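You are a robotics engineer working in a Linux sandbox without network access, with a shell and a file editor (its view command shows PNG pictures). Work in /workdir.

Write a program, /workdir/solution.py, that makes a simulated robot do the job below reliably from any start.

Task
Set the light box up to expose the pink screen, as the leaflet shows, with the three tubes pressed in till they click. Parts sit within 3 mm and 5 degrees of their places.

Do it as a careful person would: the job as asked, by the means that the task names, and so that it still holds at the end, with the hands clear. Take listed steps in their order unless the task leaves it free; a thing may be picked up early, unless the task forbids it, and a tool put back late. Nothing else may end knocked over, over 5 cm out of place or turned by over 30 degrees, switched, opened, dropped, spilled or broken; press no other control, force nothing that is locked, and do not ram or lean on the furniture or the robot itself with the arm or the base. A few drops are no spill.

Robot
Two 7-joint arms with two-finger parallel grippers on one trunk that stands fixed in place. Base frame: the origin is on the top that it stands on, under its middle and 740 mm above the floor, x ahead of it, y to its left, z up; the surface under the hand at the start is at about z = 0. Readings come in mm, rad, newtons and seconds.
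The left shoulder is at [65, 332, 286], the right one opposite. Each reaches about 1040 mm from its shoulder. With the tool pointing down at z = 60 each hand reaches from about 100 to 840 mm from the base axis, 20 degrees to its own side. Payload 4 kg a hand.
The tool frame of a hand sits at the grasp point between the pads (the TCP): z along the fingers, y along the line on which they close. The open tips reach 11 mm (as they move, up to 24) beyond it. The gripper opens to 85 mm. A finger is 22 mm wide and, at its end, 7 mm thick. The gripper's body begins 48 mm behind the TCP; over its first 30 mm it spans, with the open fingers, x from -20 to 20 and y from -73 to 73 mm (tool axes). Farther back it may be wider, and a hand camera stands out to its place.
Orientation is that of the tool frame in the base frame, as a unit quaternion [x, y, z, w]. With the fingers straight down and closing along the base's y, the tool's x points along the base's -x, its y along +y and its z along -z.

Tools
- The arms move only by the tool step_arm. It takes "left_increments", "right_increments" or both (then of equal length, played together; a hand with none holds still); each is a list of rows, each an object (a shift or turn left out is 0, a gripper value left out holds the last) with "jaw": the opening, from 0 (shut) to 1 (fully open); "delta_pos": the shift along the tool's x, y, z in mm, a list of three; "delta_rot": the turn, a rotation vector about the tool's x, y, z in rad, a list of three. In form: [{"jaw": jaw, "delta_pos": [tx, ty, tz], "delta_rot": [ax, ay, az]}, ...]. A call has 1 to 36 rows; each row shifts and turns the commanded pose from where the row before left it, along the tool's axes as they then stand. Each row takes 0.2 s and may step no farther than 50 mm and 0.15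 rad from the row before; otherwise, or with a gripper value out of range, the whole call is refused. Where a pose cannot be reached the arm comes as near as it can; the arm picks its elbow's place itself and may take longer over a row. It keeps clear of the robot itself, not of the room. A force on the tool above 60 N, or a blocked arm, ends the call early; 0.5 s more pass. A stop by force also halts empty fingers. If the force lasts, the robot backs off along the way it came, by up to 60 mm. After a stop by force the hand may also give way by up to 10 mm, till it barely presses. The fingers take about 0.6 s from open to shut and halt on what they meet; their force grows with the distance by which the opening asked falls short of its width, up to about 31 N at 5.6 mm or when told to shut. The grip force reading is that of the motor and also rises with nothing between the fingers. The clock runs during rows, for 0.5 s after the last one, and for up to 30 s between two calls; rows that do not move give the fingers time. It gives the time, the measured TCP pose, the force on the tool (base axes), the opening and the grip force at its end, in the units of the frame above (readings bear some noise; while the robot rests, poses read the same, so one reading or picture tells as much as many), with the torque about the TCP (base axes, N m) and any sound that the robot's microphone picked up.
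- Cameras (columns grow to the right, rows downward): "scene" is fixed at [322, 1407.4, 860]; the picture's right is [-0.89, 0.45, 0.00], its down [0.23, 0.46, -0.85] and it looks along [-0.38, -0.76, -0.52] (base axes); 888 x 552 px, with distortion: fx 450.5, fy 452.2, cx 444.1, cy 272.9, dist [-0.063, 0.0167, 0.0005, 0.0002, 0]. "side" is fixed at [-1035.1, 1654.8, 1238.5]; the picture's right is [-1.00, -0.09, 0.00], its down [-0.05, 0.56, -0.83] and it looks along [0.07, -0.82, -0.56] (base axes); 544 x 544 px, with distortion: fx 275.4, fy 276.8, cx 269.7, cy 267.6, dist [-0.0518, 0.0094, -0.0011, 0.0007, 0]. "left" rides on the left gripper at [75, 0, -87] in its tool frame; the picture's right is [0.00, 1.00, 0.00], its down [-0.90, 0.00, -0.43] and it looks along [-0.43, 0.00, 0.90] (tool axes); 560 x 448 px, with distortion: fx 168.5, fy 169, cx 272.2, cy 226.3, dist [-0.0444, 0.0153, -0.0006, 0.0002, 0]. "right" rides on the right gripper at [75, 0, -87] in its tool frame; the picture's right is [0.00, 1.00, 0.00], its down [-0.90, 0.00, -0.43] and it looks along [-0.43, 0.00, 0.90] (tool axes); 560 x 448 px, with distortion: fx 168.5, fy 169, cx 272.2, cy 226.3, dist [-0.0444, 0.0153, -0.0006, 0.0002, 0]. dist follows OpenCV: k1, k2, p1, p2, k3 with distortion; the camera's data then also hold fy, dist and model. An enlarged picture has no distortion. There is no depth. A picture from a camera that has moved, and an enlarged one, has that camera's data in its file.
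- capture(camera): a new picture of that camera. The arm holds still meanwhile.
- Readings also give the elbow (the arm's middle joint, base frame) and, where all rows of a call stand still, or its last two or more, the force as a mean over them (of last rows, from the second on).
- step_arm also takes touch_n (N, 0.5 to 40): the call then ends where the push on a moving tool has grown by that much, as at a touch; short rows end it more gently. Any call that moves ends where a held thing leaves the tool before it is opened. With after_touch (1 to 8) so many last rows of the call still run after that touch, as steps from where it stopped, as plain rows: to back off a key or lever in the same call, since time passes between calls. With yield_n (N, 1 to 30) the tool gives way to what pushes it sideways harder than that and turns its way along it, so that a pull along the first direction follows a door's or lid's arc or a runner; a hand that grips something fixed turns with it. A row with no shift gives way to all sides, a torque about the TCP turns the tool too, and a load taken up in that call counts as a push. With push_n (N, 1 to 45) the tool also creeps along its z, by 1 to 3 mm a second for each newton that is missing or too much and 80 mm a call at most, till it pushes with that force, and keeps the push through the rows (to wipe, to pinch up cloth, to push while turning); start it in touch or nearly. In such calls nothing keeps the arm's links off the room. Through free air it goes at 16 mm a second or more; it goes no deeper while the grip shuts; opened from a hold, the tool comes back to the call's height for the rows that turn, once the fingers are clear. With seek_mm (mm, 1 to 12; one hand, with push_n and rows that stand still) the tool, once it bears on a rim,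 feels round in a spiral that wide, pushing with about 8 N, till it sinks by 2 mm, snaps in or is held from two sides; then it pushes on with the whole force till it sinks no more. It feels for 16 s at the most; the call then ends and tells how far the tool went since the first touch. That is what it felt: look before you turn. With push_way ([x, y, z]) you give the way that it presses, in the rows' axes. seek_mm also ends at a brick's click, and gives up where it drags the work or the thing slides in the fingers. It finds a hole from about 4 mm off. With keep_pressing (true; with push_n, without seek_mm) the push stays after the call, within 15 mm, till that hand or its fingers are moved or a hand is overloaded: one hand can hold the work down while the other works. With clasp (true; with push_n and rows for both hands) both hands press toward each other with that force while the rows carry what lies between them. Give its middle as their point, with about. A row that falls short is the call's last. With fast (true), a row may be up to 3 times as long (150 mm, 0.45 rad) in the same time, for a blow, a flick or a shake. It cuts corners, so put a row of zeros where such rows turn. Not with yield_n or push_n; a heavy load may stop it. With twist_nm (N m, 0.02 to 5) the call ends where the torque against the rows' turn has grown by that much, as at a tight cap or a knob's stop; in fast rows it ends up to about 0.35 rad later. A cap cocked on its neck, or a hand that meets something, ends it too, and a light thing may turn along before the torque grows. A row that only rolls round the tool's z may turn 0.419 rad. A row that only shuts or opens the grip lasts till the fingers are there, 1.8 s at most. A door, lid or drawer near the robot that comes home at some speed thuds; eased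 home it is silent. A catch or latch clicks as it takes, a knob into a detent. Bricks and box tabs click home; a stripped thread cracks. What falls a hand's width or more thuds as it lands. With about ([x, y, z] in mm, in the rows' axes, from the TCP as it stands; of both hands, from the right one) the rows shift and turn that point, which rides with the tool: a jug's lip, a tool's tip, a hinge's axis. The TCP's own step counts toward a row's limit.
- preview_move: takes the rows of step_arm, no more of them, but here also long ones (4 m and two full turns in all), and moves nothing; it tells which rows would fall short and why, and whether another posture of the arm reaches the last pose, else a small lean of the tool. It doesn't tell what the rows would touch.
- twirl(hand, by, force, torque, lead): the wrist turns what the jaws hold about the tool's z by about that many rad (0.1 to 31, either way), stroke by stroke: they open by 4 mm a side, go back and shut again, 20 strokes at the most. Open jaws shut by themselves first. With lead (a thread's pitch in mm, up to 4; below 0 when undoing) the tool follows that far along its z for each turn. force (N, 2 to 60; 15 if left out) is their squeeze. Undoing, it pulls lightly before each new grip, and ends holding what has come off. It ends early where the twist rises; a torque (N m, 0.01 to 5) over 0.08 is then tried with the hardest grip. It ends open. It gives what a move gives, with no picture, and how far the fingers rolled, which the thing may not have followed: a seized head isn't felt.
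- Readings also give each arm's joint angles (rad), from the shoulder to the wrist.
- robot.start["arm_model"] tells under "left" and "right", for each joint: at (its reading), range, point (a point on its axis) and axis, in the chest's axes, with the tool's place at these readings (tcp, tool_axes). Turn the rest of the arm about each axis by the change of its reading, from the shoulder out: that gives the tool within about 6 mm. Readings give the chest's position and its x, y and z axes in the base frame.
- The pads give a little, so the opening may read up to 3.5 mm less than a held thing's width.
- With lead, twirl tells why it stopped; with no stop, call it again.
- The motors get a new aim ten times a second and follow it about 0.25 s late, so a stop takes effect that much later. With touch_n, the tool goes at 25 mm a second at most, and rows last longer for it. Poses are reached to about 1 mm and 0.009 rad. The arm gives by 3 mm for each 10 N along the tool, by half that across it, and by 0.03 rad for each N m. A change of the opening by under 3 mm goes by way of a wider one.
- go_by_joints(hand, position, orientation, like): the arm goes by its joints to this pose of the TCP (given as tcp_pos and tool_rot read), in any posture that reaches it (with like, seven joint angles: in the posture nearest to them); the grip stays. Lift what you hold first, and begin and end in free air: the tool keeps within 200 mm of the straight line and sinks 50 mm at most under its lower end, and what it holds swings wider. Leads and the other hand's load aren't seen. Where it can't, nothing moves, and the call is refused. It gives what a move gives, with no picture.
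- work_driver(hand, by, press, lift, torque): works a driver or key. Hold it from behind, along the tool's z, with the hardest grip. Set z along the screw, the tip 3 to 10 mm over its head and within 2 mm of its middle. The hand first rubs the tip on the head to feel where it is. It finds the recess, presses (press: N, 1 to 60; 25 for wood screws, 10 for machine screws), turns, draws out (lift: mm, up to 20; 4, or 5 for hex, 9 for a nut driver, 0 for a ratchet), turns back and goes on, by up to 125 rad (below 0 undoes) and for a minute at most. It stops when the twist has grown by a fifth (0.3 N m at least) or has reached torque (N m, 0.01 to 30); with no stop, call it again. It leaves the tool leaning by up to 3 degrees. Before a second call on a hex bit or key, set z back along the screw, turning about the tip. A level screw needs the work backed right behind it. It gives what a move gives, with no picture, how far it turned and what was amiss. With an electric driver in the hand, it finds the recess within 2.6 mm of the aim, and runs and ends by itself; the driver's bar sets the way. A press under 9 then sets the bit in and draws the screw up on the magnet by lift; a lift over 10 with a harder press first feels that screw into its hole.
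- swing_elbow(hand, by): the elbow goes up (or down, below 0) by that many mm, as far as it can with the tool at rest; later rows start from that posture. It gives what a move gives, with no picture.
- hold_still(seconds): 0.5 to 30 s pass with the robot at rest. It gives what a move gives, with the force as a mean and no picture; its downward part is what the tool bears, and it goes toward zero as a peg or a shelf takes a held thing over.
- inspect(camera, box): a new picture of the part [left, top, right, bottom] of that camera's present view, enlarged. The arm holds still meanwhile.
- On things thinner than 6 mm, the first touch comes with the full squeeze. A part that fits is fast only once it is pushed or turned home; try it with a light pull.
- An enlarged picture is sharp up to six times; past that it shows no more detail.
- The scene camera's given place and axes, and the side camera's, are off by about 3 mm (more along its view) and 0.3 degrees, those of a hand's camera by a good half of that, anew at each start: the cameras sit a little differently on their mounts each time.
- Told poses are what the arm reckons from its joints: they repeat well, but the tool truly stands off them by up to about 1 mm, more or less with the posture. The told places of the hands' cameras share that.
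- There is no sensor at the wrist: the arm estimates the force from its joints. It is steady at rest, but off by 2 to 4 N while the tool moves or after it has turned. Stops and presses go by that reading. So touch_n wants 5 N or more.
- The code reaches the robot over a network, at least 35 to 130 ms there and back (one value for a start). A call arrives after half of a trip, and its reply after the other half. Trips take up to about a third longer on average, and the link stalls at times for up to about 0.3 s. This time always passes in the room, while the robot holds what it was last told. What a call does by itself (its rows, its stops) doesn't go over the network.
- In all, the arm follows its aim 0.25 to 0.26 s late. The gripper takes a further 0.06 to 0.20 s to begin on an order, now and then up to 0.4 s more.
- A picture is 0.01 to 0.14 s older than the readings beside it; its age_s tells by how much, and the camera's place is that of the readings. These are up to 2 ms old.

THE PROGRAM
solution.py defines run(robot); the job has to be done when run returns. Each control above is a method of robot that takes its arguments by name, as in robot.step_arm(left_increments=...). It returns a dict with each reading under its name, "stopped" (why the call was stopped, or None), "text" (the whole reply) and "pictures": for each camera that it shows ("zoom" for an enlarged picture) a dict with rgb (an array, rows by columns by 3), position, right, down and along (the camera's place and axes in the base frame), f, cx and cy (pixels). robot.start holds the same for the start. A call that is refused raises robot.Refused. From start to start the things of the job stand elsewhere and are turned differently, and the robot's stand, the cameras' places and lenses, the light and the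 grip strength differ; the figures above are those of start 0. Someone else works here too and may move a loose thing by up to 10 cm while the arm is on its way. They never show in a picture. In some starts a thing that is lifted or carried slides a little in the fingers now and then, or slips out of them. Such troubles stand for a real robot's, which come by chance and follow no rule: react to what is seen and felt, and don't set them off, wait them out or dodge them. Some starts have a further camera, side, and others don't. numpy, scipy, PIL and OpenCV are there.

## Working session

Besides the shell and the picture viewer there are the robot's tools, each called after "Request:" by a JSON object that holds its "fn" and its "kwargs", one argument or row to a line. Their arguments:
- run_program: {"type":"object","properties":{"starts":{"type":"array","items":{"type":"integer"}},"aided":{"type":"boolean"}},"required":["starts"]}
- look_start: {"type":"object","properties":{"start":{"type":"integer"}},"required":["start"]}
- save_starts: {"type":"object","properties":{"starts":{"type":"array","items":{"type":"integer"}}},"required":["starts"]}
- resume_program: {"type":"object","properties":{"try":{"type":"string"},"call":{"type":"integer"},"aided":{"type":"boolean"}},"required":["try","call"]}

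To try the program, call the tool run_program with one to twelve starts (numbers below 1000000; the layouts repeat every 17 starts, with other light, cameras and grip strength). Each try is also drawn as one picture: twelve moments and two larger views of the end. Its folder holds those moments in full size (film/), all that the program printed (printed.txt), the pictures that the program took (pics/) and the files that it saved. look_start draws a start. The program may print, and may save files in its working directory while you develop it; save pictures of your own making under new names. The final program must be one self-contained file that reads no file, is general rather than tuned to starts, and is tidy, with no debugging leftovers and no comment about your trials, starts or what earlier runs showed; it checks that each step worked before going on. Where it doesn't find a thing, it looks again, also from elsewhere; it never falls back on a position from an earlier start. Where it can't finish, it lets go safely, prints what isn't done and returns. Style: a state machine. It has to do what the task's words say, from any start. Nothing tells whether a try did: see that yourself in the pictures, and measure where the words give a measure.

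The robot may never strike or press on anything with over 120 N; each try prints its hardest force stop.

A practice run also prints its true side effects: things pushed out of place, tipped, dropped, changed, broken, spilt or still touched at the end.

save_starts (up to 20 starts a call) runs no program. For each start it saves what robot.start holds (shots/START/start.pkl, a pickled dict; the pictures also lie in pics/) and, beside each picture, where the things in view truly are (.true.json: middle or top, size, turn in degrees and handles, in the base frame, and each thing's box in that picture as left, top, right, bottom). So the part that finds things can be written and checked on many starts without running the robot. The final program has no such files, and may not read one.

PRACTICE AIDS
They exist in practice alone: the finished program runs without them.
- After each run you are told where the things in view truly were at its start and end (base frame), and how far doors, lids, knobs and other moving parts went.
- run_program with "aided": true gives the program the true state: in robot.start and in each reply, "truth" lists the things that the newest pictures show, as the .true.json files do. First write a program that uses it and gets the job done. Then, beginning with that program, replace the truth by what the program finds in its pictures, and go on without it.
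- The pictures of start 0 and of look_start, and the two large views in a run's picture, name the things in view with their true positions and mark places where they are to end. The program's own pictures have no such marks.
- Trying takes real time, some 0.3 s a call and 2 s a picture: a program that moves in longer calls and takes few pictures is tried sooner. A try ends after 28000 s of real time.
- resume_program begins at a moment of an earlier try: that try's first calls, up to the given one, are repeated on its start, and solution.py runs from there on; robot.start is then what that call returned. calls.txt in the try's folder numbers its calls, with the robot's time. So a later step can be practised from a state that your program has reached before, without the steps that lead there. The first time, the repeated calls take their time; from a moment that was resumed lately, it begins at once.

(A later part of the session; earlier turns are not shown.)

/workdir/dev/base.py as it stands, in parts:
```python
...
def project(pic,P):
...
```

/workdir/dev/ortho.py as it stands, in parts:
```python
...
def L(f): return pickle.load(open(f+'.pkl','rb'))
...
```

View /workdir/pics/m.png

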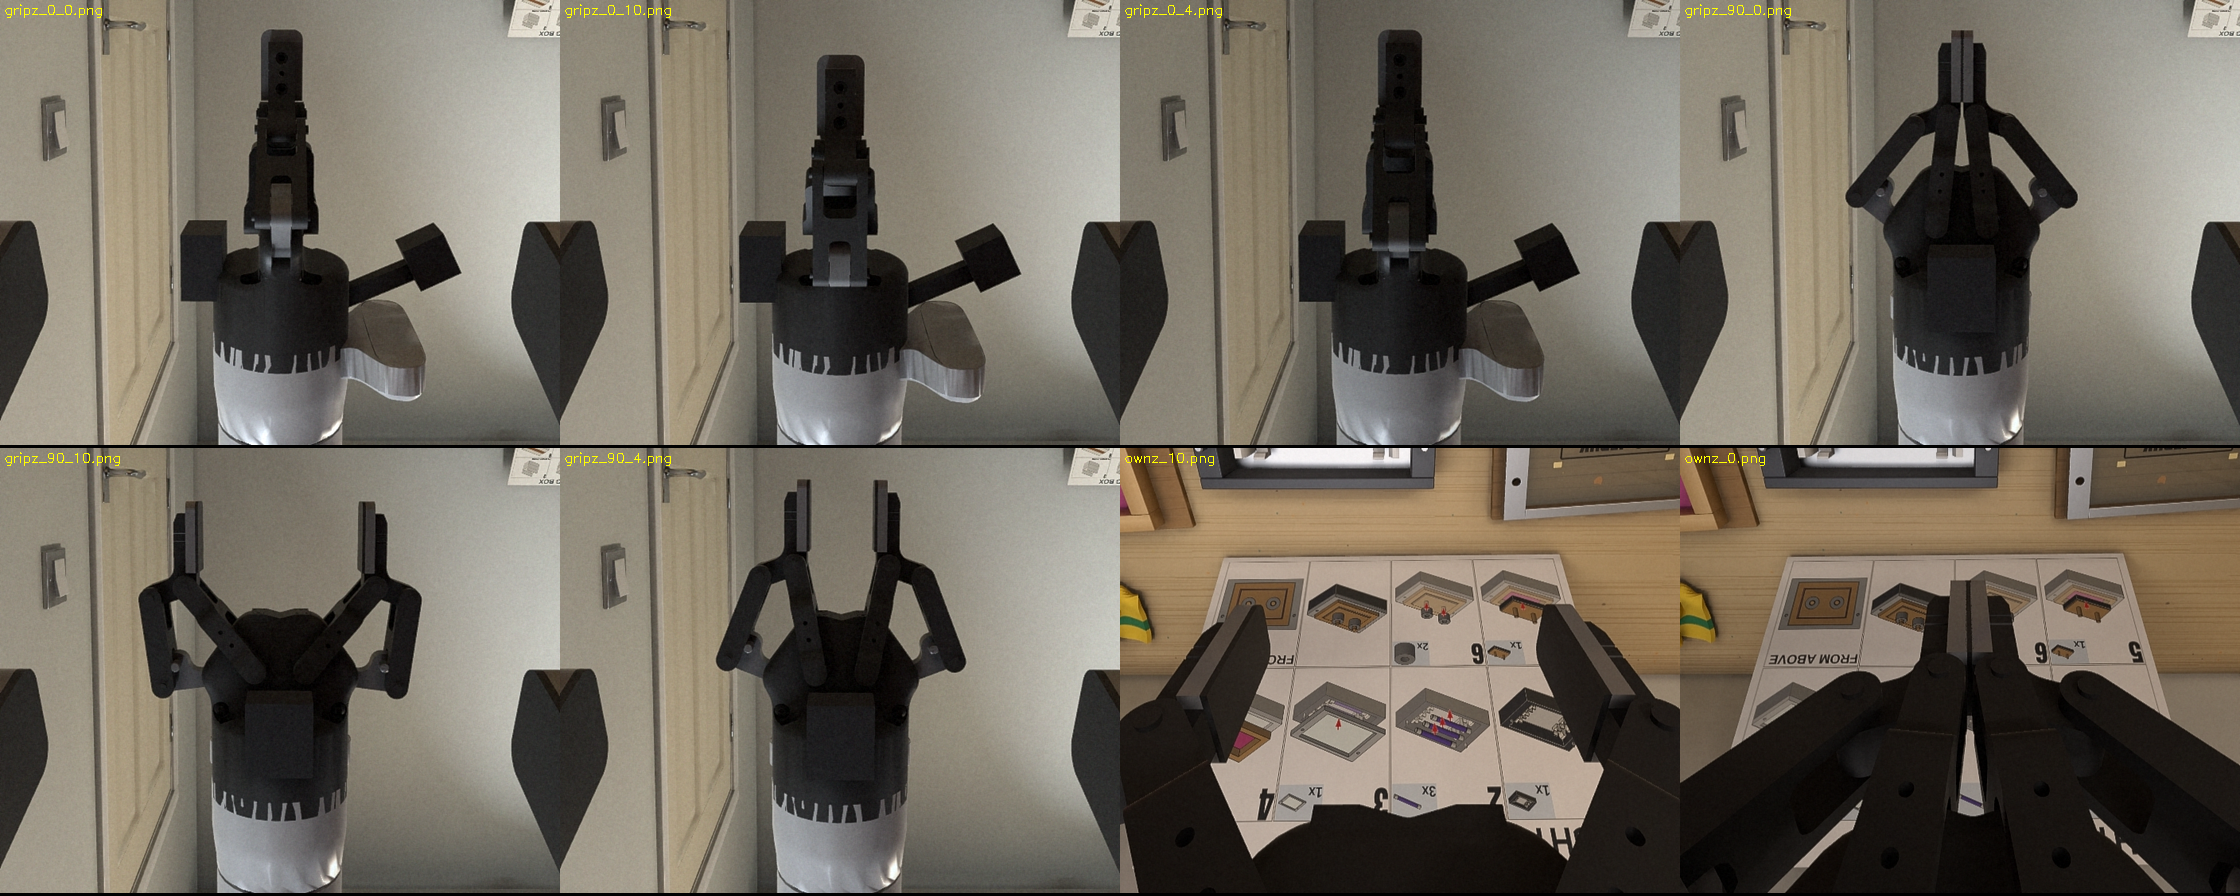

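```bash
cd /workdir; cat >> dev/ortho.py <<'EOF'
def orthoP(pic,o,ex,ey,x0,x1,y0,y1,s,grid=10,gamma=0.6):
    u=np.arange(x0,x1,1/s); v=np.arange(y0,y1,1/s)
    U,V=np.meshgrid(u,v)
    P=o+U[...,None]*ex+V[...,None]*ey
    q=project(pic,P.reshape(-1,3)).reshape(*U.shape,2).astype(np.float32)
    im=cv2.remap(pic['rgb'],q[...,0],q[...,1],cv2.INTER_CUBIC)[:,:,::-1].copy()
    im=np.clip(255*(im/255.)**gamma,0,255).astype(np.uint8)
    ov=im.copy()
    for g in range(int(np.ceil(x0/grid))*grid,int(x1),grid):
        x=int(round((g-x0)*s)); cv2.line(ov,(x,0),(x,im.shape[0]),(0,255,0),1)
        if g%(2*grid)==0:
            for I in(im,ov): cv2.putText(I,str(g),(x+2,12),0,0.4,(0,0,255),1)
    for g in range(int(np.ceil(y0/grid))*grid,int(y1),grid):
        y=int(round((g-y0)*s)); cv2.line(ov,(0,y),(im.shape[1],y),(0,255,0),1)
        if g%(2*grid)==0:
            for I in(im,ov): cv2.putText(I,str(g),(2,y-2),0,0.4,(0,0,255),1)
    return cv2.addWeighted(im,0.75,ov,0.25,0)
EOF
python3 -c "
from dev.ortho import *
d='runs/004_start0/'
ims=[]
for n,ax,off in (('gripz_0_0',0,0),('gripz_90_0',1,-10),('gripz_90_4',1,-10),('gripz_90_10',1,-10)):
    p=L(d+n); st=p['state']; o=np.array(st['left_tcp_pos']); R=Rot.from_quat(st['left_tool_rot']).as_matrix(); print(st['left_width'])
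    ims.append(orthoP(p,o+off*R[:,0],R[:,ax],R[:,2],-65 if ax==0 else -80,110 if ax==0 else 80,-190,35,3.2))
cv2.imwrite('pics/o.png',np.hstack(ims))
for i in range(6):
    st=L(d+f'cal_left_{i}')['state']; print(st['left_joint angles'],st['left_elbow'],st['left_tcp_pos'],st['left_tool_rot'])
for i in range(6):
    st=L(d+f'cal_right_{i}')['state']; print(st['right_joint angles'],st['right_elbow'],st['right_tcp_pos'],st['right_tool_rot'])
import pickle
for s in range(17):
    st=pickle.load(open(f'shots/{s}/start.pkl','rb')); print(s,st['left_joint angles'],st['right_joint angles'])
"
```

```text
0.0
0.0
33.6
85.0
[1.454, 0.81, 1.593, 1.583, -0.81, 1.578, -2.998] [108.1, 24.0, 571.0] [420.3, 64.4, 259.5] [0.0, 1.0, 0.0, 0.001]
[1.436, 0.965, 1.45, 1.824, -0.998, 1.328, -2.861] [118.0, -14.9, 520.1] [411.1, 65.4, 130.3] [0.0, 1.0, 0.0, 0.001]
[1.491, 0.808, 1.269, 1.765, -0.827, 1.223, -2.084] [94.0, 23.0, 571.8] [387.0, 21.5, 150.0] [0.499, 0.866, -0.002, -0.001]
[1.372, 1.478, 2.124, 1.913, -1.271, 2.049, -3.058] [158.0, -77.9, 319.9] [385.6, 89.0, 149.9] [-0.276, 0.961, -0.001, 0.001]
[1.37, 1.477, 2.126, 1.918, -1.269, 2.049, -3.061] [158.0, -77.9, 319.9] [385.1, 90.4, 149.6] [-0.28, 0.96, -0.001, 0.001]
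[1.372, 1.478, 2.126, 1.92, -1.267, 2.049, -3.067] [158.0, -77.9, 319.9] [384.2, 90.8, 149.7] [-0.284, 0.959, -0.001, 0.001]
[0.831, 0.572, 0.005, 1.222, -0.003, 1.347, 2.318] [218.0, -164.9, 639.0] [420.7, 64.7, 260.0] [-0.001, 1.0, 0.0, 0.0]
[0.853, 0.682, 0.023, 1.468, -0.017, 0.991, 2.314] [238.0, -133.2, 612.1] [411.4, 64.8, 130.3] [-0.001, 1.0, 0.0, 0.0]
[0.719, 0.733, -0.379, 1.358, 0.278, 1.103, 3.051] [274.1, -150.1, 600.0] [386.3, 108.5, 150.3] [-0.498, 0.867, 0.002, -0.001]
[0.867, 0.559, 0.068, 1.632, -0.04, 0.951, 1.311] [209.1, -162.9, 642.1] [385.9, 21.5, 149.9] [0.499, 0.866, 0.0, 0.002]
[1.134, 0.508, 0.339, 1.756, -0.208, 0.913, 0.337] [153.0, -145.1, 651.9] [336.1, 21.7, 149.8] [0.866, 0.499, 0.0, -0.001]
[1.381, 0.496, 0.586, 1.637, -0.3, 1.098, -0.539] [105.1, -130.8, 654.1] [311.6, 56.7, 200.4] [0.996, 0.087, 0.001, 0.0]
0 [1.127, 0.305, 1.63, 1.765, -0.309, 1.403, -2.581] [0.771, 0.276, 0.038, 1.381, -0.01, 1.487, 2.409]
1 [0.0, 0.384, -0.637, 1.637, 0.241, 1.201, 2.452] [-0.531, 0.579, -1.223, 1.489, 0.546, 1.452, 2.438]
2 [0.675, 0.77, 0.061, 0.775, -0.042, 1.597, 2.508] [0.113, 0.244, 0.642, 1.735, -0.155, 1.213, -2.573]
3 [-0.663, 0.503, -1.199, 1.585, 0.473, 1.384, 2.555] [0.031, 0.316, -0.606, 1.398, 0.18, 1.482, 2.512]
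4 [0.194, 0.401, 0.576, 1.4, -0.218, 1.403, -2.761] [0.433, 0.216, -0.307, 1.51, 0.066, 1.426, 2.398]
5 [0.164, 0.414, -0.538, 1.491, 0.216, 1.297, 2.419] [-0.41, 0.562, -1.096, 1.435, 0.499, 1.443, 2.457]
6 [0.23, 0.213, 0.721, 1.545, -0.134, 1.443, -2.644] [0.805, 0.654, -0.017, 0.911, 0.01, 1.576, 2.323]
7 [0.005, 0.408, -0.679, 1.59, 0.269, 1.237, 2.407] [-0.565, 0.578, -1.22, 1.543, 0.546, 1.408, 2.449]
8 [-0.365, 0.405, -0.834, 1.424, 0.298, 1.443, 2.674] [0.087, 0.384, -0.607, 1.464, 0.22, 1.363, 2.436]
9 [0.288, 0.531, 0.97, 1.381, -0.435, 1.454, -2.475] [0.846, 0.438, 0.007, 1.468, -0.003, 1.236, 2.3]
10 [-0.565, 0.403, 0.185, 1.482, -0.075, 1.264, -2.382] [0.918, 0.44, 0.073, 1.318, -0.031, 1.386, 2.297]
11 [0.002, 0.353, -0.609, 1.614, 0.209, 1.243, 2.491] [-0.117, 0.346, -0.771, 1.538, 0.244, 1.358, 2.466]
12 [-0.792, 0.618, -1.784, 1.614, 0.604, 1.656, 2.164] [0.22, 0.447, -0.51, 1.484, 0.223, 1.269, 2.391]
13 [0.162, 0.335, -0.461, 1.445, 0.148, 1.396, 2.515] [-0.246, 0.274, -0.833, 1.489, 0.202, 1.466, 2.552]
14 [0.635, 0.452, 1.1, 1.677, -0.417, 1.274, -2.588] [0.188, 0.442, -0.515, 1.536, 0.225, 1.223, 2.402]
15 [0.01, 0.115, 0.613, 1.679, -0.068, 1.368, -2.529] [0.862, 0.438, 0.005, 1.389, -0.003, 1.312, 2.285]
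16 [-0.278, 0.389, -0.686, 1.496, 0.25, 1.344, 2.712] [-0.007, 0.365, -0.696, 1.456, 0.234, 1.405, 2.445]
```

View /workdir/pics/o.png

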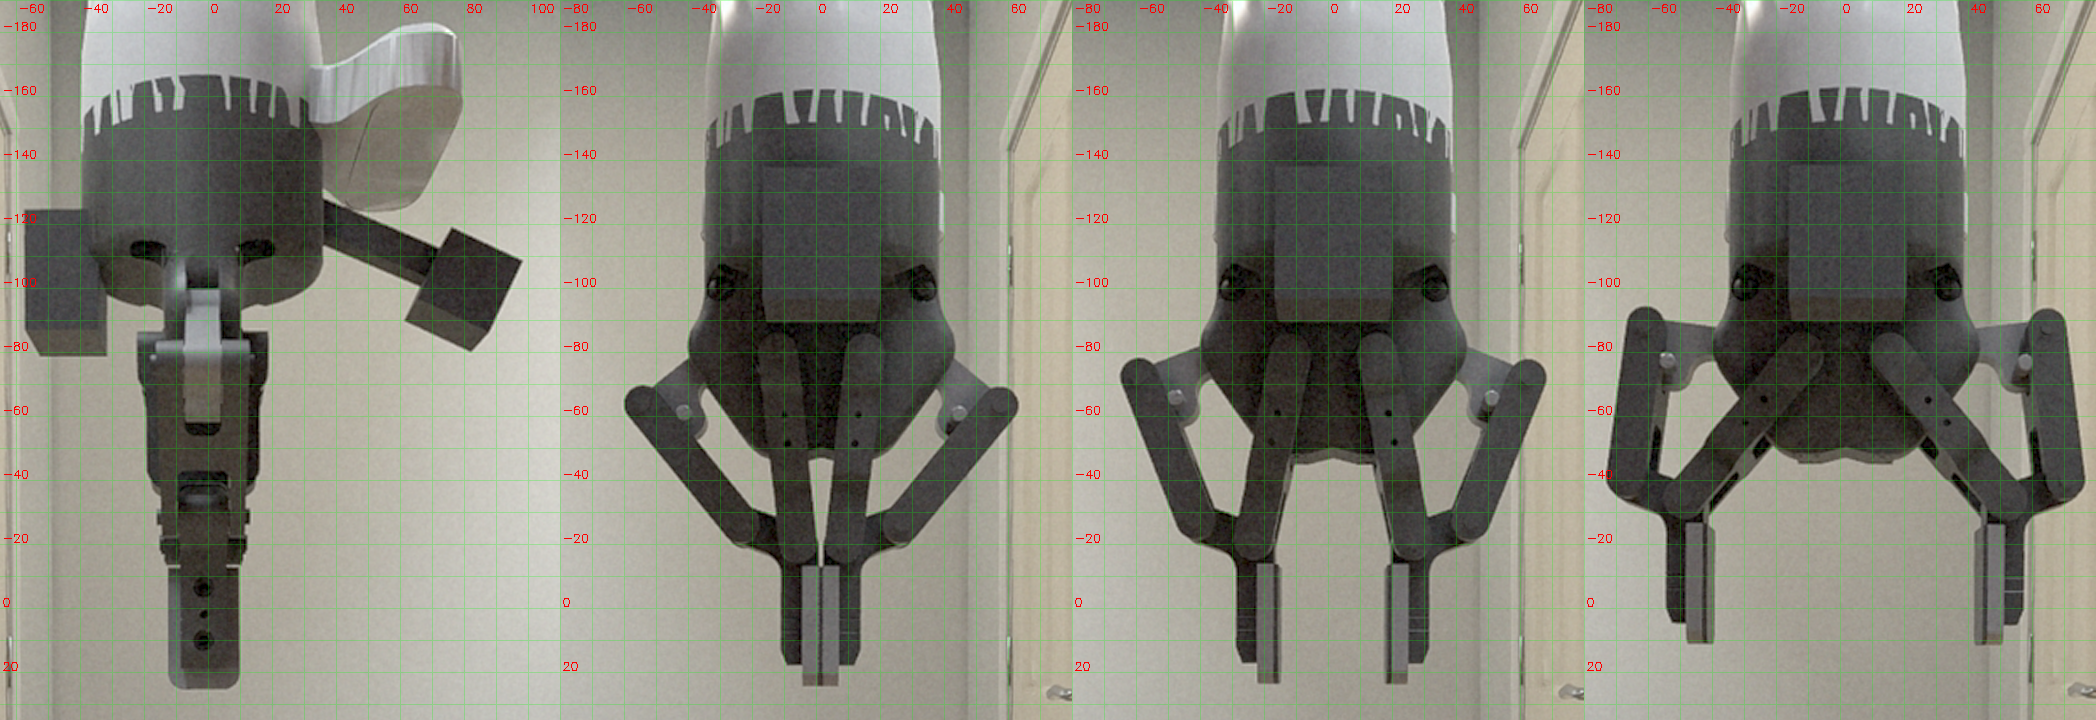

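```bash
cd /workdir
cat > dev/cal1.py <<'EOF'
import sys; sys.path.insert(0,'/workdir/dev')
from ortho import *
from scipy.optimize import least_squares
from scipy.ndimage import gaussian_filter1d
def rect(a,b,z,n=24,m=0.06):
    P=[];T=[]
    for s in np.linspace(-1+m,1-m,n):
        for g in(-1,1):
            P+=[[s*a,g*b,z],[g*a,s*b,z]];T+=[[1,0,0],[0,1,0]]
    return np.array(P,float),np.array(T,float)
def adj(pic,m):
    q=dict(pic); h=pic['hand']; Rt=Rot.from_quat(pic['state'][h+'_tool_rot']).as_matrix()
    dR=Rot.from_rotvec(Rt@m[3:6]).as_matrix()
    q['position']=pic['position']+Rt@m[:3]
    for k in('right','down','along'): q[k]=dR@pic[k]
    return q
def measure(pic,P,T,R):
    uv=project(pic,P); t=project(pic,P+T*0.5)-uv; t/=np.linalg.norm(t,axis=1)[:,None]; n=np.c_[-t[:,1],t[:,0]]
    k=np.arange(-R-4,R+4.01,0.5); l=np.arange(-3,4)
    q=uv[:,None,None]+k[None,:,None,None]*n[:,None,None]+l[None,None,:,None]*t[:,None,None]
    q=q.astype(np.float32).reshape(len(P),-1,2)
    pr=cv2.remap(pic['rgb'].astype(np.float32),q[...,0],q[...,1],cv2.INTER_LINEAR).reshape(len(P),len(k),len(l),3).mean(2)
    g=np.linalg.norm(gaussian_filter1d(pr,1.6,axis=1,order=1),axis=2)
    g2=g.copy(); g2[:,:8]=0; g2[:,-8:]=0
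    i=g2.argmax(1).clip(1,len(k)-2); r=np.arange(len(P)); a,b,c=g[r,i-1],g[r,i],g[r,i+1]
    ok=(b>a)&(b>c)&(b>1.5)
    d=k[i]+0.5*0.5*(a-c)/np.minimum(a-2*b+c,-1e-6)
    H,W=pic['rgb'].shape[:2]
    ok&=(uv[:,0]>8)&(uv[:,0]<W-8)&(uv[:,1]>8)&(uv[:,1]<H-8)
    h=pic['hand']; Rt=Rot.from_quat(pic['state'][h+'_tool_rot']).as_matrix()
    v=(P-pic['position'])@Rt
    ok&=v[:,0]/v[:,2]>-0.68
    return uv+n*d[:,None],n,ok
def model(g,b):
    P1,T1=rect(120+g[0],85+g[1],52+g[2]);P2,T2=rect(96+g[3],73+g[4],52+g[2])
    R=Rot.from_euler('z',b[2],degrees=True).as_matrix()
    return np.r_[P1,P2]@R.T+[b[0],b[1],0],np.r_[T1,T2]@R.T
if __name__=='__main__':
  for d in ('runs/004_start0/','runs/004_start3/'):
   for h in('right','left'):
    for pre in('calz','cal'):
        pics=[L(d+f'{pre}_{h}_{i}') for i in range(6)]
        x=np.zeros(14); x[6:9]=[361,65,-90]
        for R in (8,4,2,2):
            P,T=model(x[9:],x[6:9]); obs=[measure(adj(p,x[:6]),P,T,R*p['f']/400+1) for p in pics]
            def res(x,split=False):
                P,T=model(x[9:],x[6:9]); out=[]
                for p,(uv,n,ok) in zip(pics,obs):
                    out.append((((project(adj(p,x[:6]),P)-uv)*n).sum(1)*200/p['f'])[ok])
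                if split: return out
                return np.r_[np.concatenate(out),x[:3]/10,x[3:6]*57/1,x[9]*10]
            x=least_squares(res,x,loss='cauchy',f_scale=0.3,x_scale=[1]*3+[0.005]*3+[1]*8).x
        print(d,h,pre,'mount',x[:3].round(2),np.degrees(x[3:6]).round(2),'box',x[6:9].round(2),'g',x[9:].round(2),'mad',[round(float(np.median(abs(r))),2) for r in res(x,True)])
        pickle.dump(x,open(d+f'x_{pre}_{h}.pkl','wb'))
EOF
python3 dev/cal1.py
```

```text
runs/004_start0/ right calz mount [-1.19  0.77 29.48] [-0.11 -0.05  1.47] box [361.21  65.76 -91.51] g [ -0.    -0.05 -29.07   0.97   0.89] mad [0.07, 0.17, 0.14, 0.15, 0.14, 0.12]
runs/004_start0/ right cal mount [-1.05  1.95  2.12] [-0.07 -0.13  3.4 ] box [361.28  65.8  -93.44] g [-0.    0.02 -1.56  0.71  0.84] mad [0.15, 0.2, 0.13, 0.16, 0.15, 0.16]
runs/004_start0/ left calz mount [ 0.69 -1.32 -0.94] [-0.03  0.17  0.07] box [360.6   64.84 -89.93] g [ 0.39  0.11 -0.85  1.21  1.07] mad [0.05, 0.17, 0.14, 0.14, 0.17, 0.18]
runs/004_start0/ left cal mount [ 1.05 -1.5  -0.84] [-0.14  0.05  0.41] box [360.53  64.78 -90.29] g [ 0.3   0.17 -0.66  0.97  0.94] mad [0.12, 0.13, 0.12, 0.14, 0.13, 0.15]
runs/004_start3/ right calz mount [-2.34  1.82 30.5 ] [-0.19  0.12 -0.43] box [361.78  64.04 -89.57] g [  0.44   0.21 -26.39   1.21   1.11] mad [0.09, 0.18, 0.23, 0.14, 0.19, 0.09]
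runs/004_start3/ right cal mount [-2.39  2.    2.25] [-0.24  0.1   0.18] box [361.83  64.04 -90.17] g [0.47 0.36 1.77 1.05 1.06] mad [0.12, 0.2, 0.14, 0.16, 0.19, 0.18]
runs/004_start3/ left calz mount [ 1.74 -1.42  2.15] [-0.06 -0.08 -1.36] box [360.93  65.88 -88.61] g [ 0.   -0.11 -6.56  0.87  0.8 ] mad [0.08, 0.17, 0.15, 0.19, 0.16, 0.15]
runs/004_start3/ left cal mount [ 1.88 -1.06  9.95] [-0.14 -0.15 -0.13] box [361.02  65.89 -89.83] g [ -0.15  -0.13 -14.1    0.54   0.64] mad [0.14, 0.21, 0.14, 0.16, 0.14, 0.17]
```

```bash
cd /workdir; cat > dev/fing.py <<'EOF'
import sys; sys.path.insert(0,'/workdir/dev')
from ortho import *
ims=[]
for s in range(17):
    st=pickle.load(open(f'shots/{s}/start.pkl','rb'))
    for h in('left','right'):
        p=st['pictures'][h]; ims.append(p['rgb'].astype(float))
        R=Rot.from_quat(st[h+'_tool_rot']).as_matrix()
        if s<4: print(s,h,((p['position']-st[h+'_tcp_pos'])@R).round(2),(p['along']@R).round(4),(p['right']@R).round(4),p['f'],p['fy'],p['cx'],p['cy'],p['dist'])
        else: print(s,h,p['f'],p['fy'],p['cx'],p['cy'],p['dist'])
m=np.median(ims,axis=0)
im=cv2.resize(np.clip(255*(m[230:]/255)**0.5,0,255).astype(np.uint8),None,fx=3.5,fy=3.5,interpolation=cv2.INTER_CUBIC)
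a=pickle.load(open(f'shots/0/start.pkl','rb'))['pictures']['left']['rgb']
im2=cv2.resize(np.clip(255*(a[230:]/255)**0.5,0,255).astype(np.uint8),None,fx=3.5,fy=3.5,interpolation=cv2.INTER_CUBIC)
cv2.imwrite('pics/o.png',np.vstack([im,im2])[:,:,::-1])
EOF
python3 dev/fing.py | head -20
```

```text
0 left [ 75.1   0.  -87.8] [-4.306e-01 -4.000e-04  9.026e-01] [0.e+00 1.e+00 5.e-04] 168.5 169.0 272.2 226.3 [-0.0444  0.0153 -0.0006  0.0002  0.    ]
0 right [ 74.5    0.85 -87.4 ] [-4.297e-01 -7.000e-04  9.030e-01] [-2.e-04  1.e+00  6.e-04] 168.5 169.0 272.2 226.3 [-0.0444  0.0153 -0.0006  0.0002  0.    ]
1 left [ 74.8  -0.2 -87.8] [-4.327e-01 -4.000e-04  9.015e-01] [4.e-04 1.e+00 8.e-04] 168.5 169.0 272.2 226.3 [-0.0444  0.0153 -0.0006  0.0002  0.    ]
1 right [ 75.93   0.7  -87.45] [-4.314e-01 -3.000e-04  9.021e-01] [3.e-04 1.e+00 5.e-04] 168.5 169.0 272.2 226.3 [-0.0444  0.0153 -0.0006  0.0002  0.    ]
2 left [ 75.2  -0.3 -87.8] [-4.315e-01 -1.000e-04  9.021e-01] [0.0017 1.     0.001 ] 168.5 169.0 272.2 226.3 [-0.0444  0.0153 -0.0006  0.0002  0.    ]
2 right [ 74.9   0.5 -87.4] [-4.317e-01  2.000e-04  9.020e-01] [0.0026 1.     0.0011] 168.5 169.0 272.2 226.3 [-0.0444  0.0153 -0.0006  0.0002  0.    ]
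3 left [ 74.97   0.35 -87.65] [-0.4324 -0.0017  0.9017] [-0.0015  1.      0.0011] 168.5 169.0 272.2 226.3 [-0.0444  0.0153 -0.0006  0.0002  0.    ]
3 right [ 75.   -1.1 -87.1] [-4.321e-01 -1.000e-04  9.019e-01] [-1.e-04  1.e+00 -1.e-04] 168.5 169.0 272.2 226.3 [-0.0444  0.0153 -0.0006  0.0002  0.    ]
4 left 168.5 169.0 272.2 226.3 [-0.0444  0.0153 -0.0006  0.0002  0.    ]
4 right 168.5 169.0 272.2 226.3 [-0.0444  0.0153 -0.0006  0.0002  0.    ]
5 left 168.5 169.0 272.2 226.3 [-0.0444  0.0153 -0.0006  0.0002  0.    ]
5 right 168.5 169.0 272.2 226.3 [-0.0444  0.0153 -0.0006  0.0002  0.    ]
6 left 168.5 169.0 272.2 226.3 [-0.0444  0.0153 -0.0006  0.0002  0.    ]
6 right 168.5 169.0 272.2 226.3 [-0.0444  0.0153 -0.0006  0.0002  0.    ]
7 left 168.5 169.0 272.2 226.3 [-0.0444  0.0153 -0.0006  0.0002  0.    ]
7 right 168.5 169.0 272.2 226.3 [-0.0444  0.0153 -0.0006  0.0002  0.    ]
8 left 168.5 169.0 272.2 226.3 [-0.0444  0.0153 -0.0006  0.0002  0.    ]
8 right 168.5 169.0 272.2 226.3 [-0.0444  0.0153 -0.0006  0.0002  0.    ]
9 left 168.5 169.0 272.2 226.3 [-0.0444  0.0153 -0.0006  0.0002  0.    ]
9 right 168.5 169.0 272.2 226.3 [-0.0444  0.0153 -0.0006  0.0002  0.    ]
```

View /workdir/pics/o.png

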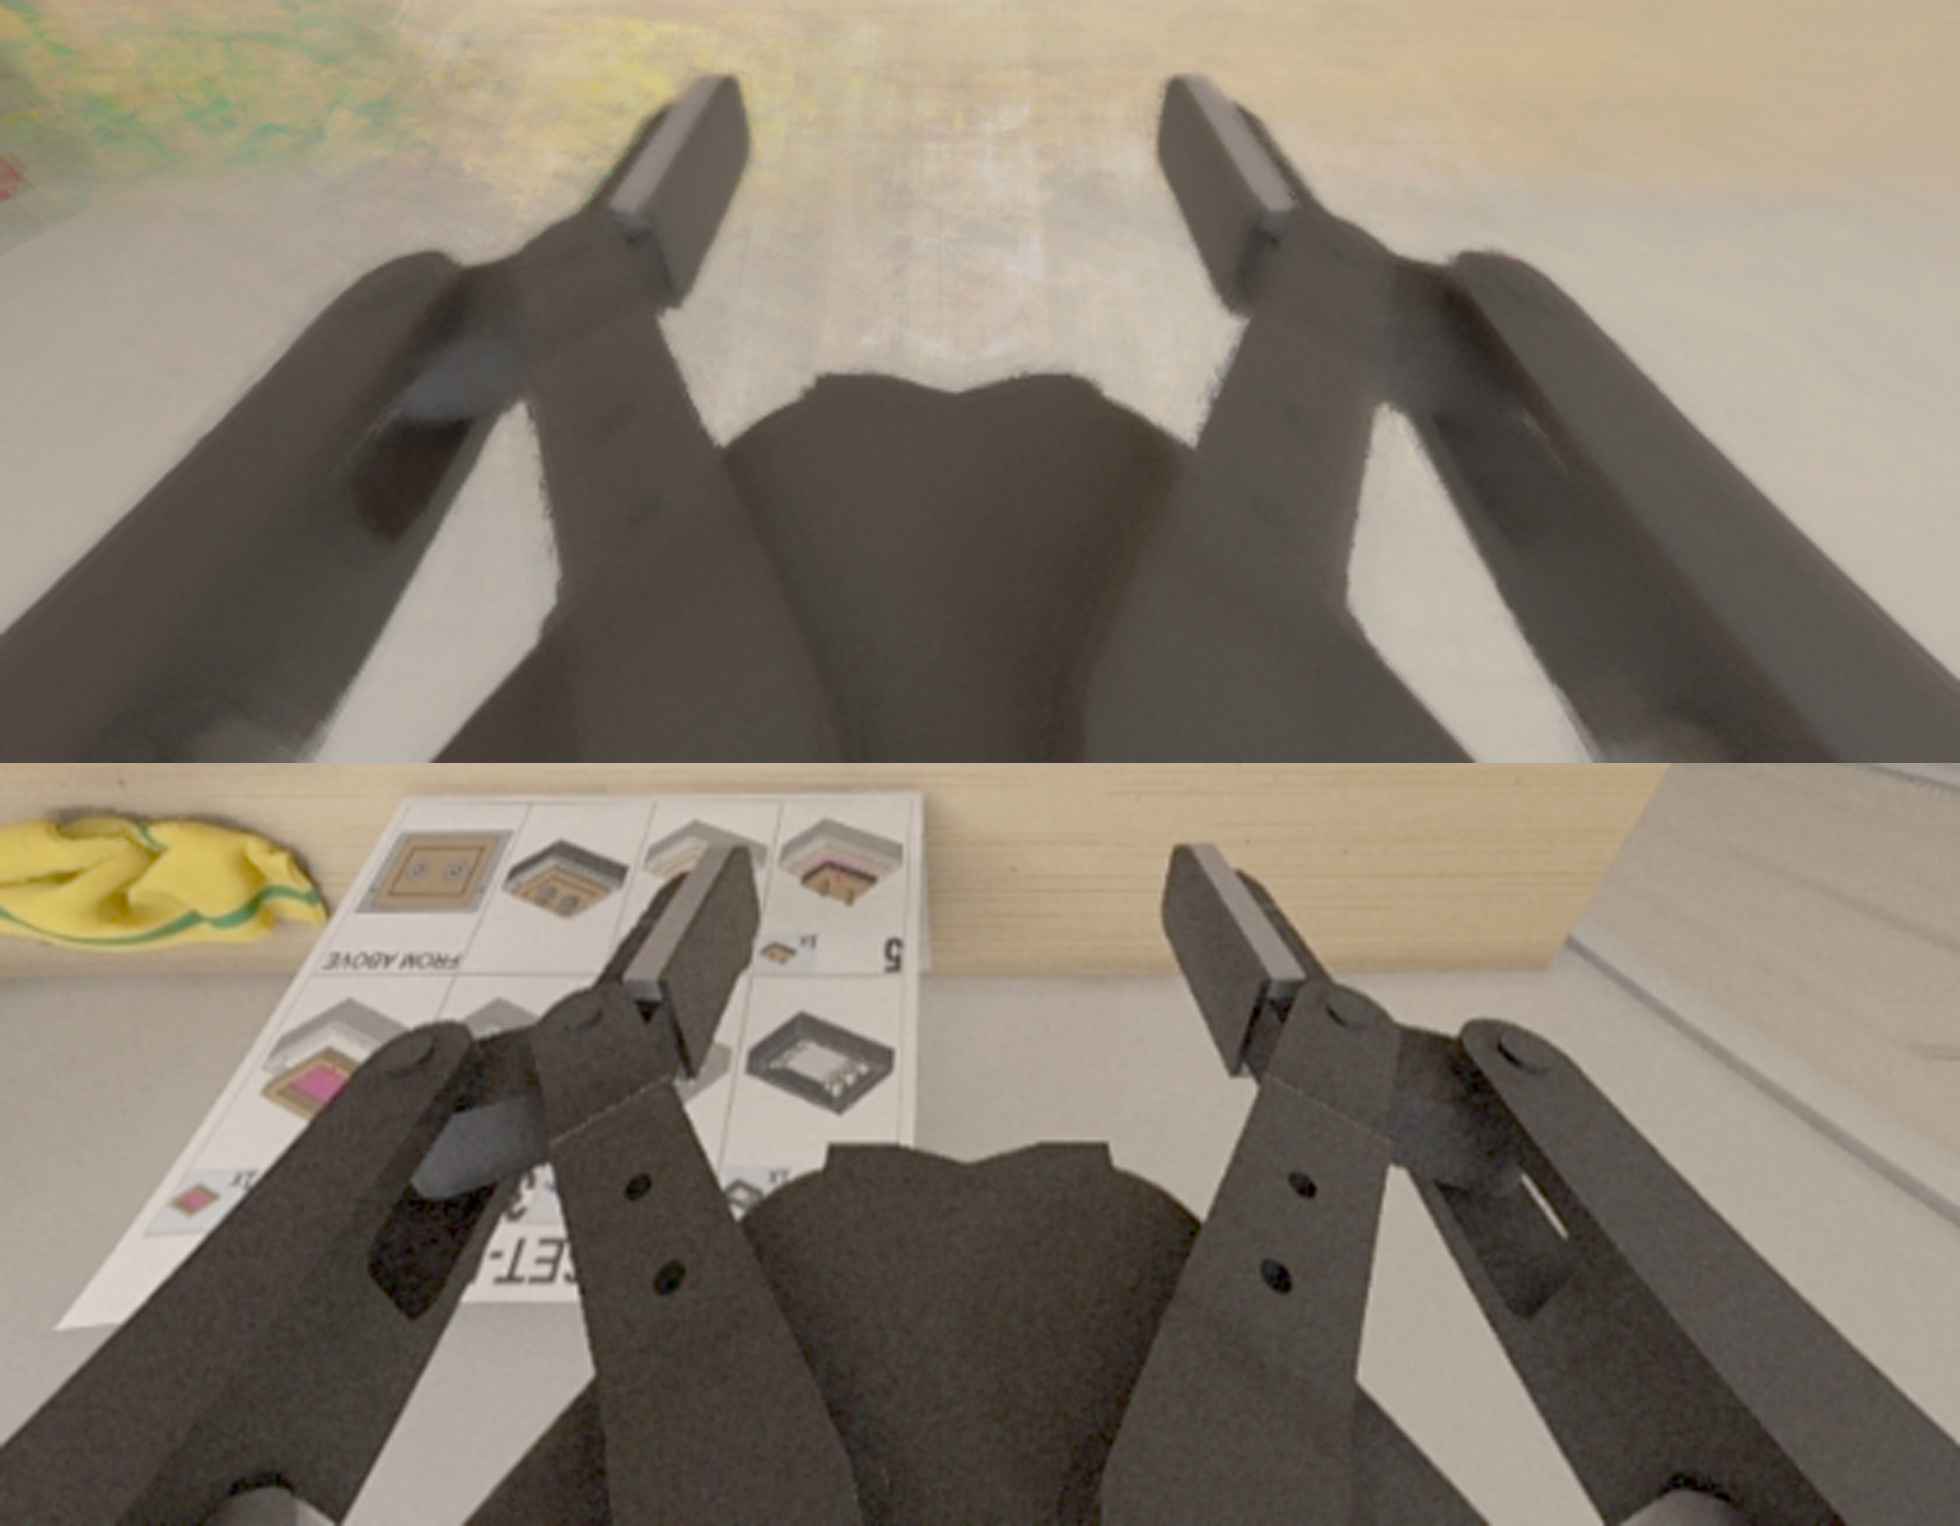

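```bash
cd /workdir; python3 -c "
from dev.ortho import *
import glob
for d in ('runs/004_start0/','runs/004_start3/'):
  for h in ('right','left'):
    for i in range(6):
        p=L(d+f'cal_{h}_{i}'); st=p['state']
        R=Rot.from_quat(st[h+'_tool_rot']).as_matrix()
        print(h,i,((p['position']-st[h+'_tcp_pos'])@R).round(2),(p['along']@R).round(4),(p['right']@R).round(4), st[h+'_tcp_pos'],st[h+'_tool_rot'])
"; cat runs/004_start3/pics/*right.json | head -c 600
```

```text
right 0 [ 74.4    0.45 -87.4 ] [-4.298e-01 -8.000e-04  9.029e-01] [-1.e-03  1.e+00  5.e-04] [420.7, 64.7, 260.0] [-0.001, 1.0, 0.0, 0.0]
right 1 [ 74.6    0.85 -87.4 ] [-0.4299 -0.001   0.9028] [-5.e-04  1.e+00  8.e-04] [411.4, 64.8, 130.3] [-0.001, 1.0, 0.0, 0.0]
right 2 [ 7.402e+01 -8.000e-02 -8.712e+01] [-0.4295 -0.001   0.9031] [5.0e-04 1.0e+00 1.6e-03] [386.3, 108.5, 150.3] [-0.498, 0.867, 0.002, -0.001]
right 3 [ 75.35   1.26 -87.66] [-0.43   -0.0017  0.9028] [1.e-04 1.e+00 2.e-03] [385.9, 21.5, 149.9] [0.499, 0.866, 0.0, 0.002]
right 4 [ 75.89   0.41 -87.13] [-4.314e-01 -3.000e-04  9.022e-01] [-4.e-04  1.e+00  2.e-04] [336.1, 21.7, 149.8] [0.866, 0.499, 0.0, -0.001]
right 5 [ 76.    -0.45 -86.75] [-4.320e-01  5.000e-04  9.018e-01] [ 0.001  1.    -0.   ] [311.6, 56.7, 200.4] [0.996, 0.087, 0.001, 0.0]
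left 0 [ 75.42   0.   -87.95] [-4.291e-01 -4.000e-04  9.034e-01] [2.e-04 1.e+00 5.e-04] [420.3, 64.4, 259.5] [0.0, 1.0, 0.0, 0.001]
left 1 [ 74.92  -0.1  -87.75] [-4.289e-01 -3.000e-04  9.034e-01] [0.e+00 1.e+00 4.e-04] [411.1, 65.4, 130.3] [0.0, 1.0, 0.0, 0.001]
left 2 [ 75.26  -0.45 -87.92] [-4.306e-01  1.000e-04  9.025e-01] [1.3e-03 1.0e+00 5.0e-04] [387.0, 21.5, 150.0] [0.499, 0.866, -0.002, -0.001]
left 3 [ 75.53   0.31 -87.8 ] [-4.302e-01  4.000e-04  9.027e-01] [-7.0000e-04  1.0001e+00 -8.0000e-04] [385.6, 89.0, 149.9] [-0.276, 0.961, -0.001, 0.001]
left 4 [ 7.548e+01  7.000e-02 -8.780e+01] [-4.304e-01  6.000e-04  9.027e-01] [-1.000e-04  9.999e-01 -7.000e-04] [385.1, 90.4, 149.6] [-0.28, 0.96, -0.001, 0.001]
left 5 [ 7.555e+01  3.000e-02 -8.790e+01] [-0.4304  0.0011  0.9026] [ 4.000e-04  9.999e-01 -1.100e-03] [384.2, 90.8, 149.7] [-0.284, 0.959, -0.001, 0.001]
right 0 [ 74.8  -1.2 -87.3] [-4.322e-01  2.000e-04  9.018e-01] [-1.e-04  1.e+00 -2.e-04] [421.0, 64.0, 260.2] [0.0, 1.0, 0.0, 0.0]
right 1 [ 74.8  -1.  -86.9] [-4.323e-01  1.000e-04  9.017e-01] [ 0.e+00  1.e+00 -1.e-04] [411.1, 64.8, 130.2] [0.0, 1.0, 0.0, 0.0]
right 2 [ 76.05  -1.   -87.26] [-0.4309 -0.0015  0.9024] [-2.0000e-04  1.0001e+00  1.5000e-03] [385.9, 108.8, 149.2] [-0.499, 0.866, 0.002, 0.0]
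right 3 [ 74.28  -0.47 -87.  ] [-0.4323  0.0019  0.9018] [ 2.0e-04  1.0e+00 -1.9e-03] [386.1, 22.2, 150.8] [0.501, 0.866, -0.001, 0.001]
right 4 [ 74.28   0.75 -87.26] [-0.4298  0.0014  0.903 ] [ 7.0000e-04  1.0001e+00 -1.3000e-03] [335.9, 20.9, 150.7] [0.865, 0.502, -0.002, 0.0]
right 5 [ 75.18   1.   -87.49] [-4.294e-01  9.000e-04  9.031e-01] [-5.0e-04  1.0e+00 -1.3e-03] [311.4, 56.3, 199.4] [0.996, 0.086, 0.002, -0.001]
left 0 [ 75.27   0.65 -87.95] [-4.320e-01 -8.000e-04  9.018e-01] [-1.2e-03  1.0e+00  3.0e-04] [420.8, 65.9, 260.0] [-0.001, 1.0, 0.0, -0.001]
left 1 [ 7.475e+01  7.000e-02 -8.800e+01] [-0.4308  0.0012  0.9024] [ 7.e-04  1.e+00 -9.e-04] [411.4, 64.3, 129.1] [0.003, 1.0, -0.001, 0.002]
left 2 [ 75.25   0.53 -87.95] [-4.312e-01  1.000e-04  9.023e-01] [-6.e-04  1.e+00 -4.e-04] [385.7, 22.2, 150.4] [0.498, 0.867, 0.001, 0.001]
left 3 [ 7.495e+01  3.000e-02 -8.780e+01] [-0.431  -0.0023  0.9023] [4.0e-04 1.0e+00 2.9e-03] [387.0, 108.0, 150.5] [-0.499, 0.866, 0.003, -0.001]
left 4 [ 74.62  -0.15 -87.99] [-0.4304 -0.0022  0.9026] [-0.0022  1.      0.0015] [335.6, 108.1, 149.7] [0.865, -0.502, 0.003, -0.001]
left 5 [ 75.26  -0.68 -87.84] [-4.281e-01  6.000e-04  9.037e-01] [-5.e-04  1.e+00 -9.e-04] [312.1, 73.8, 200.2] [0.996, -0.086, -0.003, 0.001]
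{"position": [362.2, -144.0, 437.6], "right": [0.0001, 1.0, 0.0001], "down": [0.9019, -0.0002, 0.4321], "along": [0.4321, -0.0001, -0.9019], "f": 168.5, "cx": 272.2, "cy": 226.3, "fy": 169.0, "dist": [-0.0444, 0.0153, -0.0006, 0.0002, 0], "model": "radial", "age_s": 0.04}{"position": [346.2, 62.8, 347.5], "right": [0.0001, 1.0, 0.0002], "down": [0.9018, -0.0001, 0.4321], "along": [0.4322, 0.0002, -0.9018], "f": 168.5, "cx": 272.2, "cy": 226.3, "fy": 169.0, "dist": [-0.0444, 0.0153, -0.0006, 0.0002, 0], "model": "radial", "age_s": 0.028}{"position": [336.3, 63.8, 217.1], "right": [0.0, 1.0, 0.0
```

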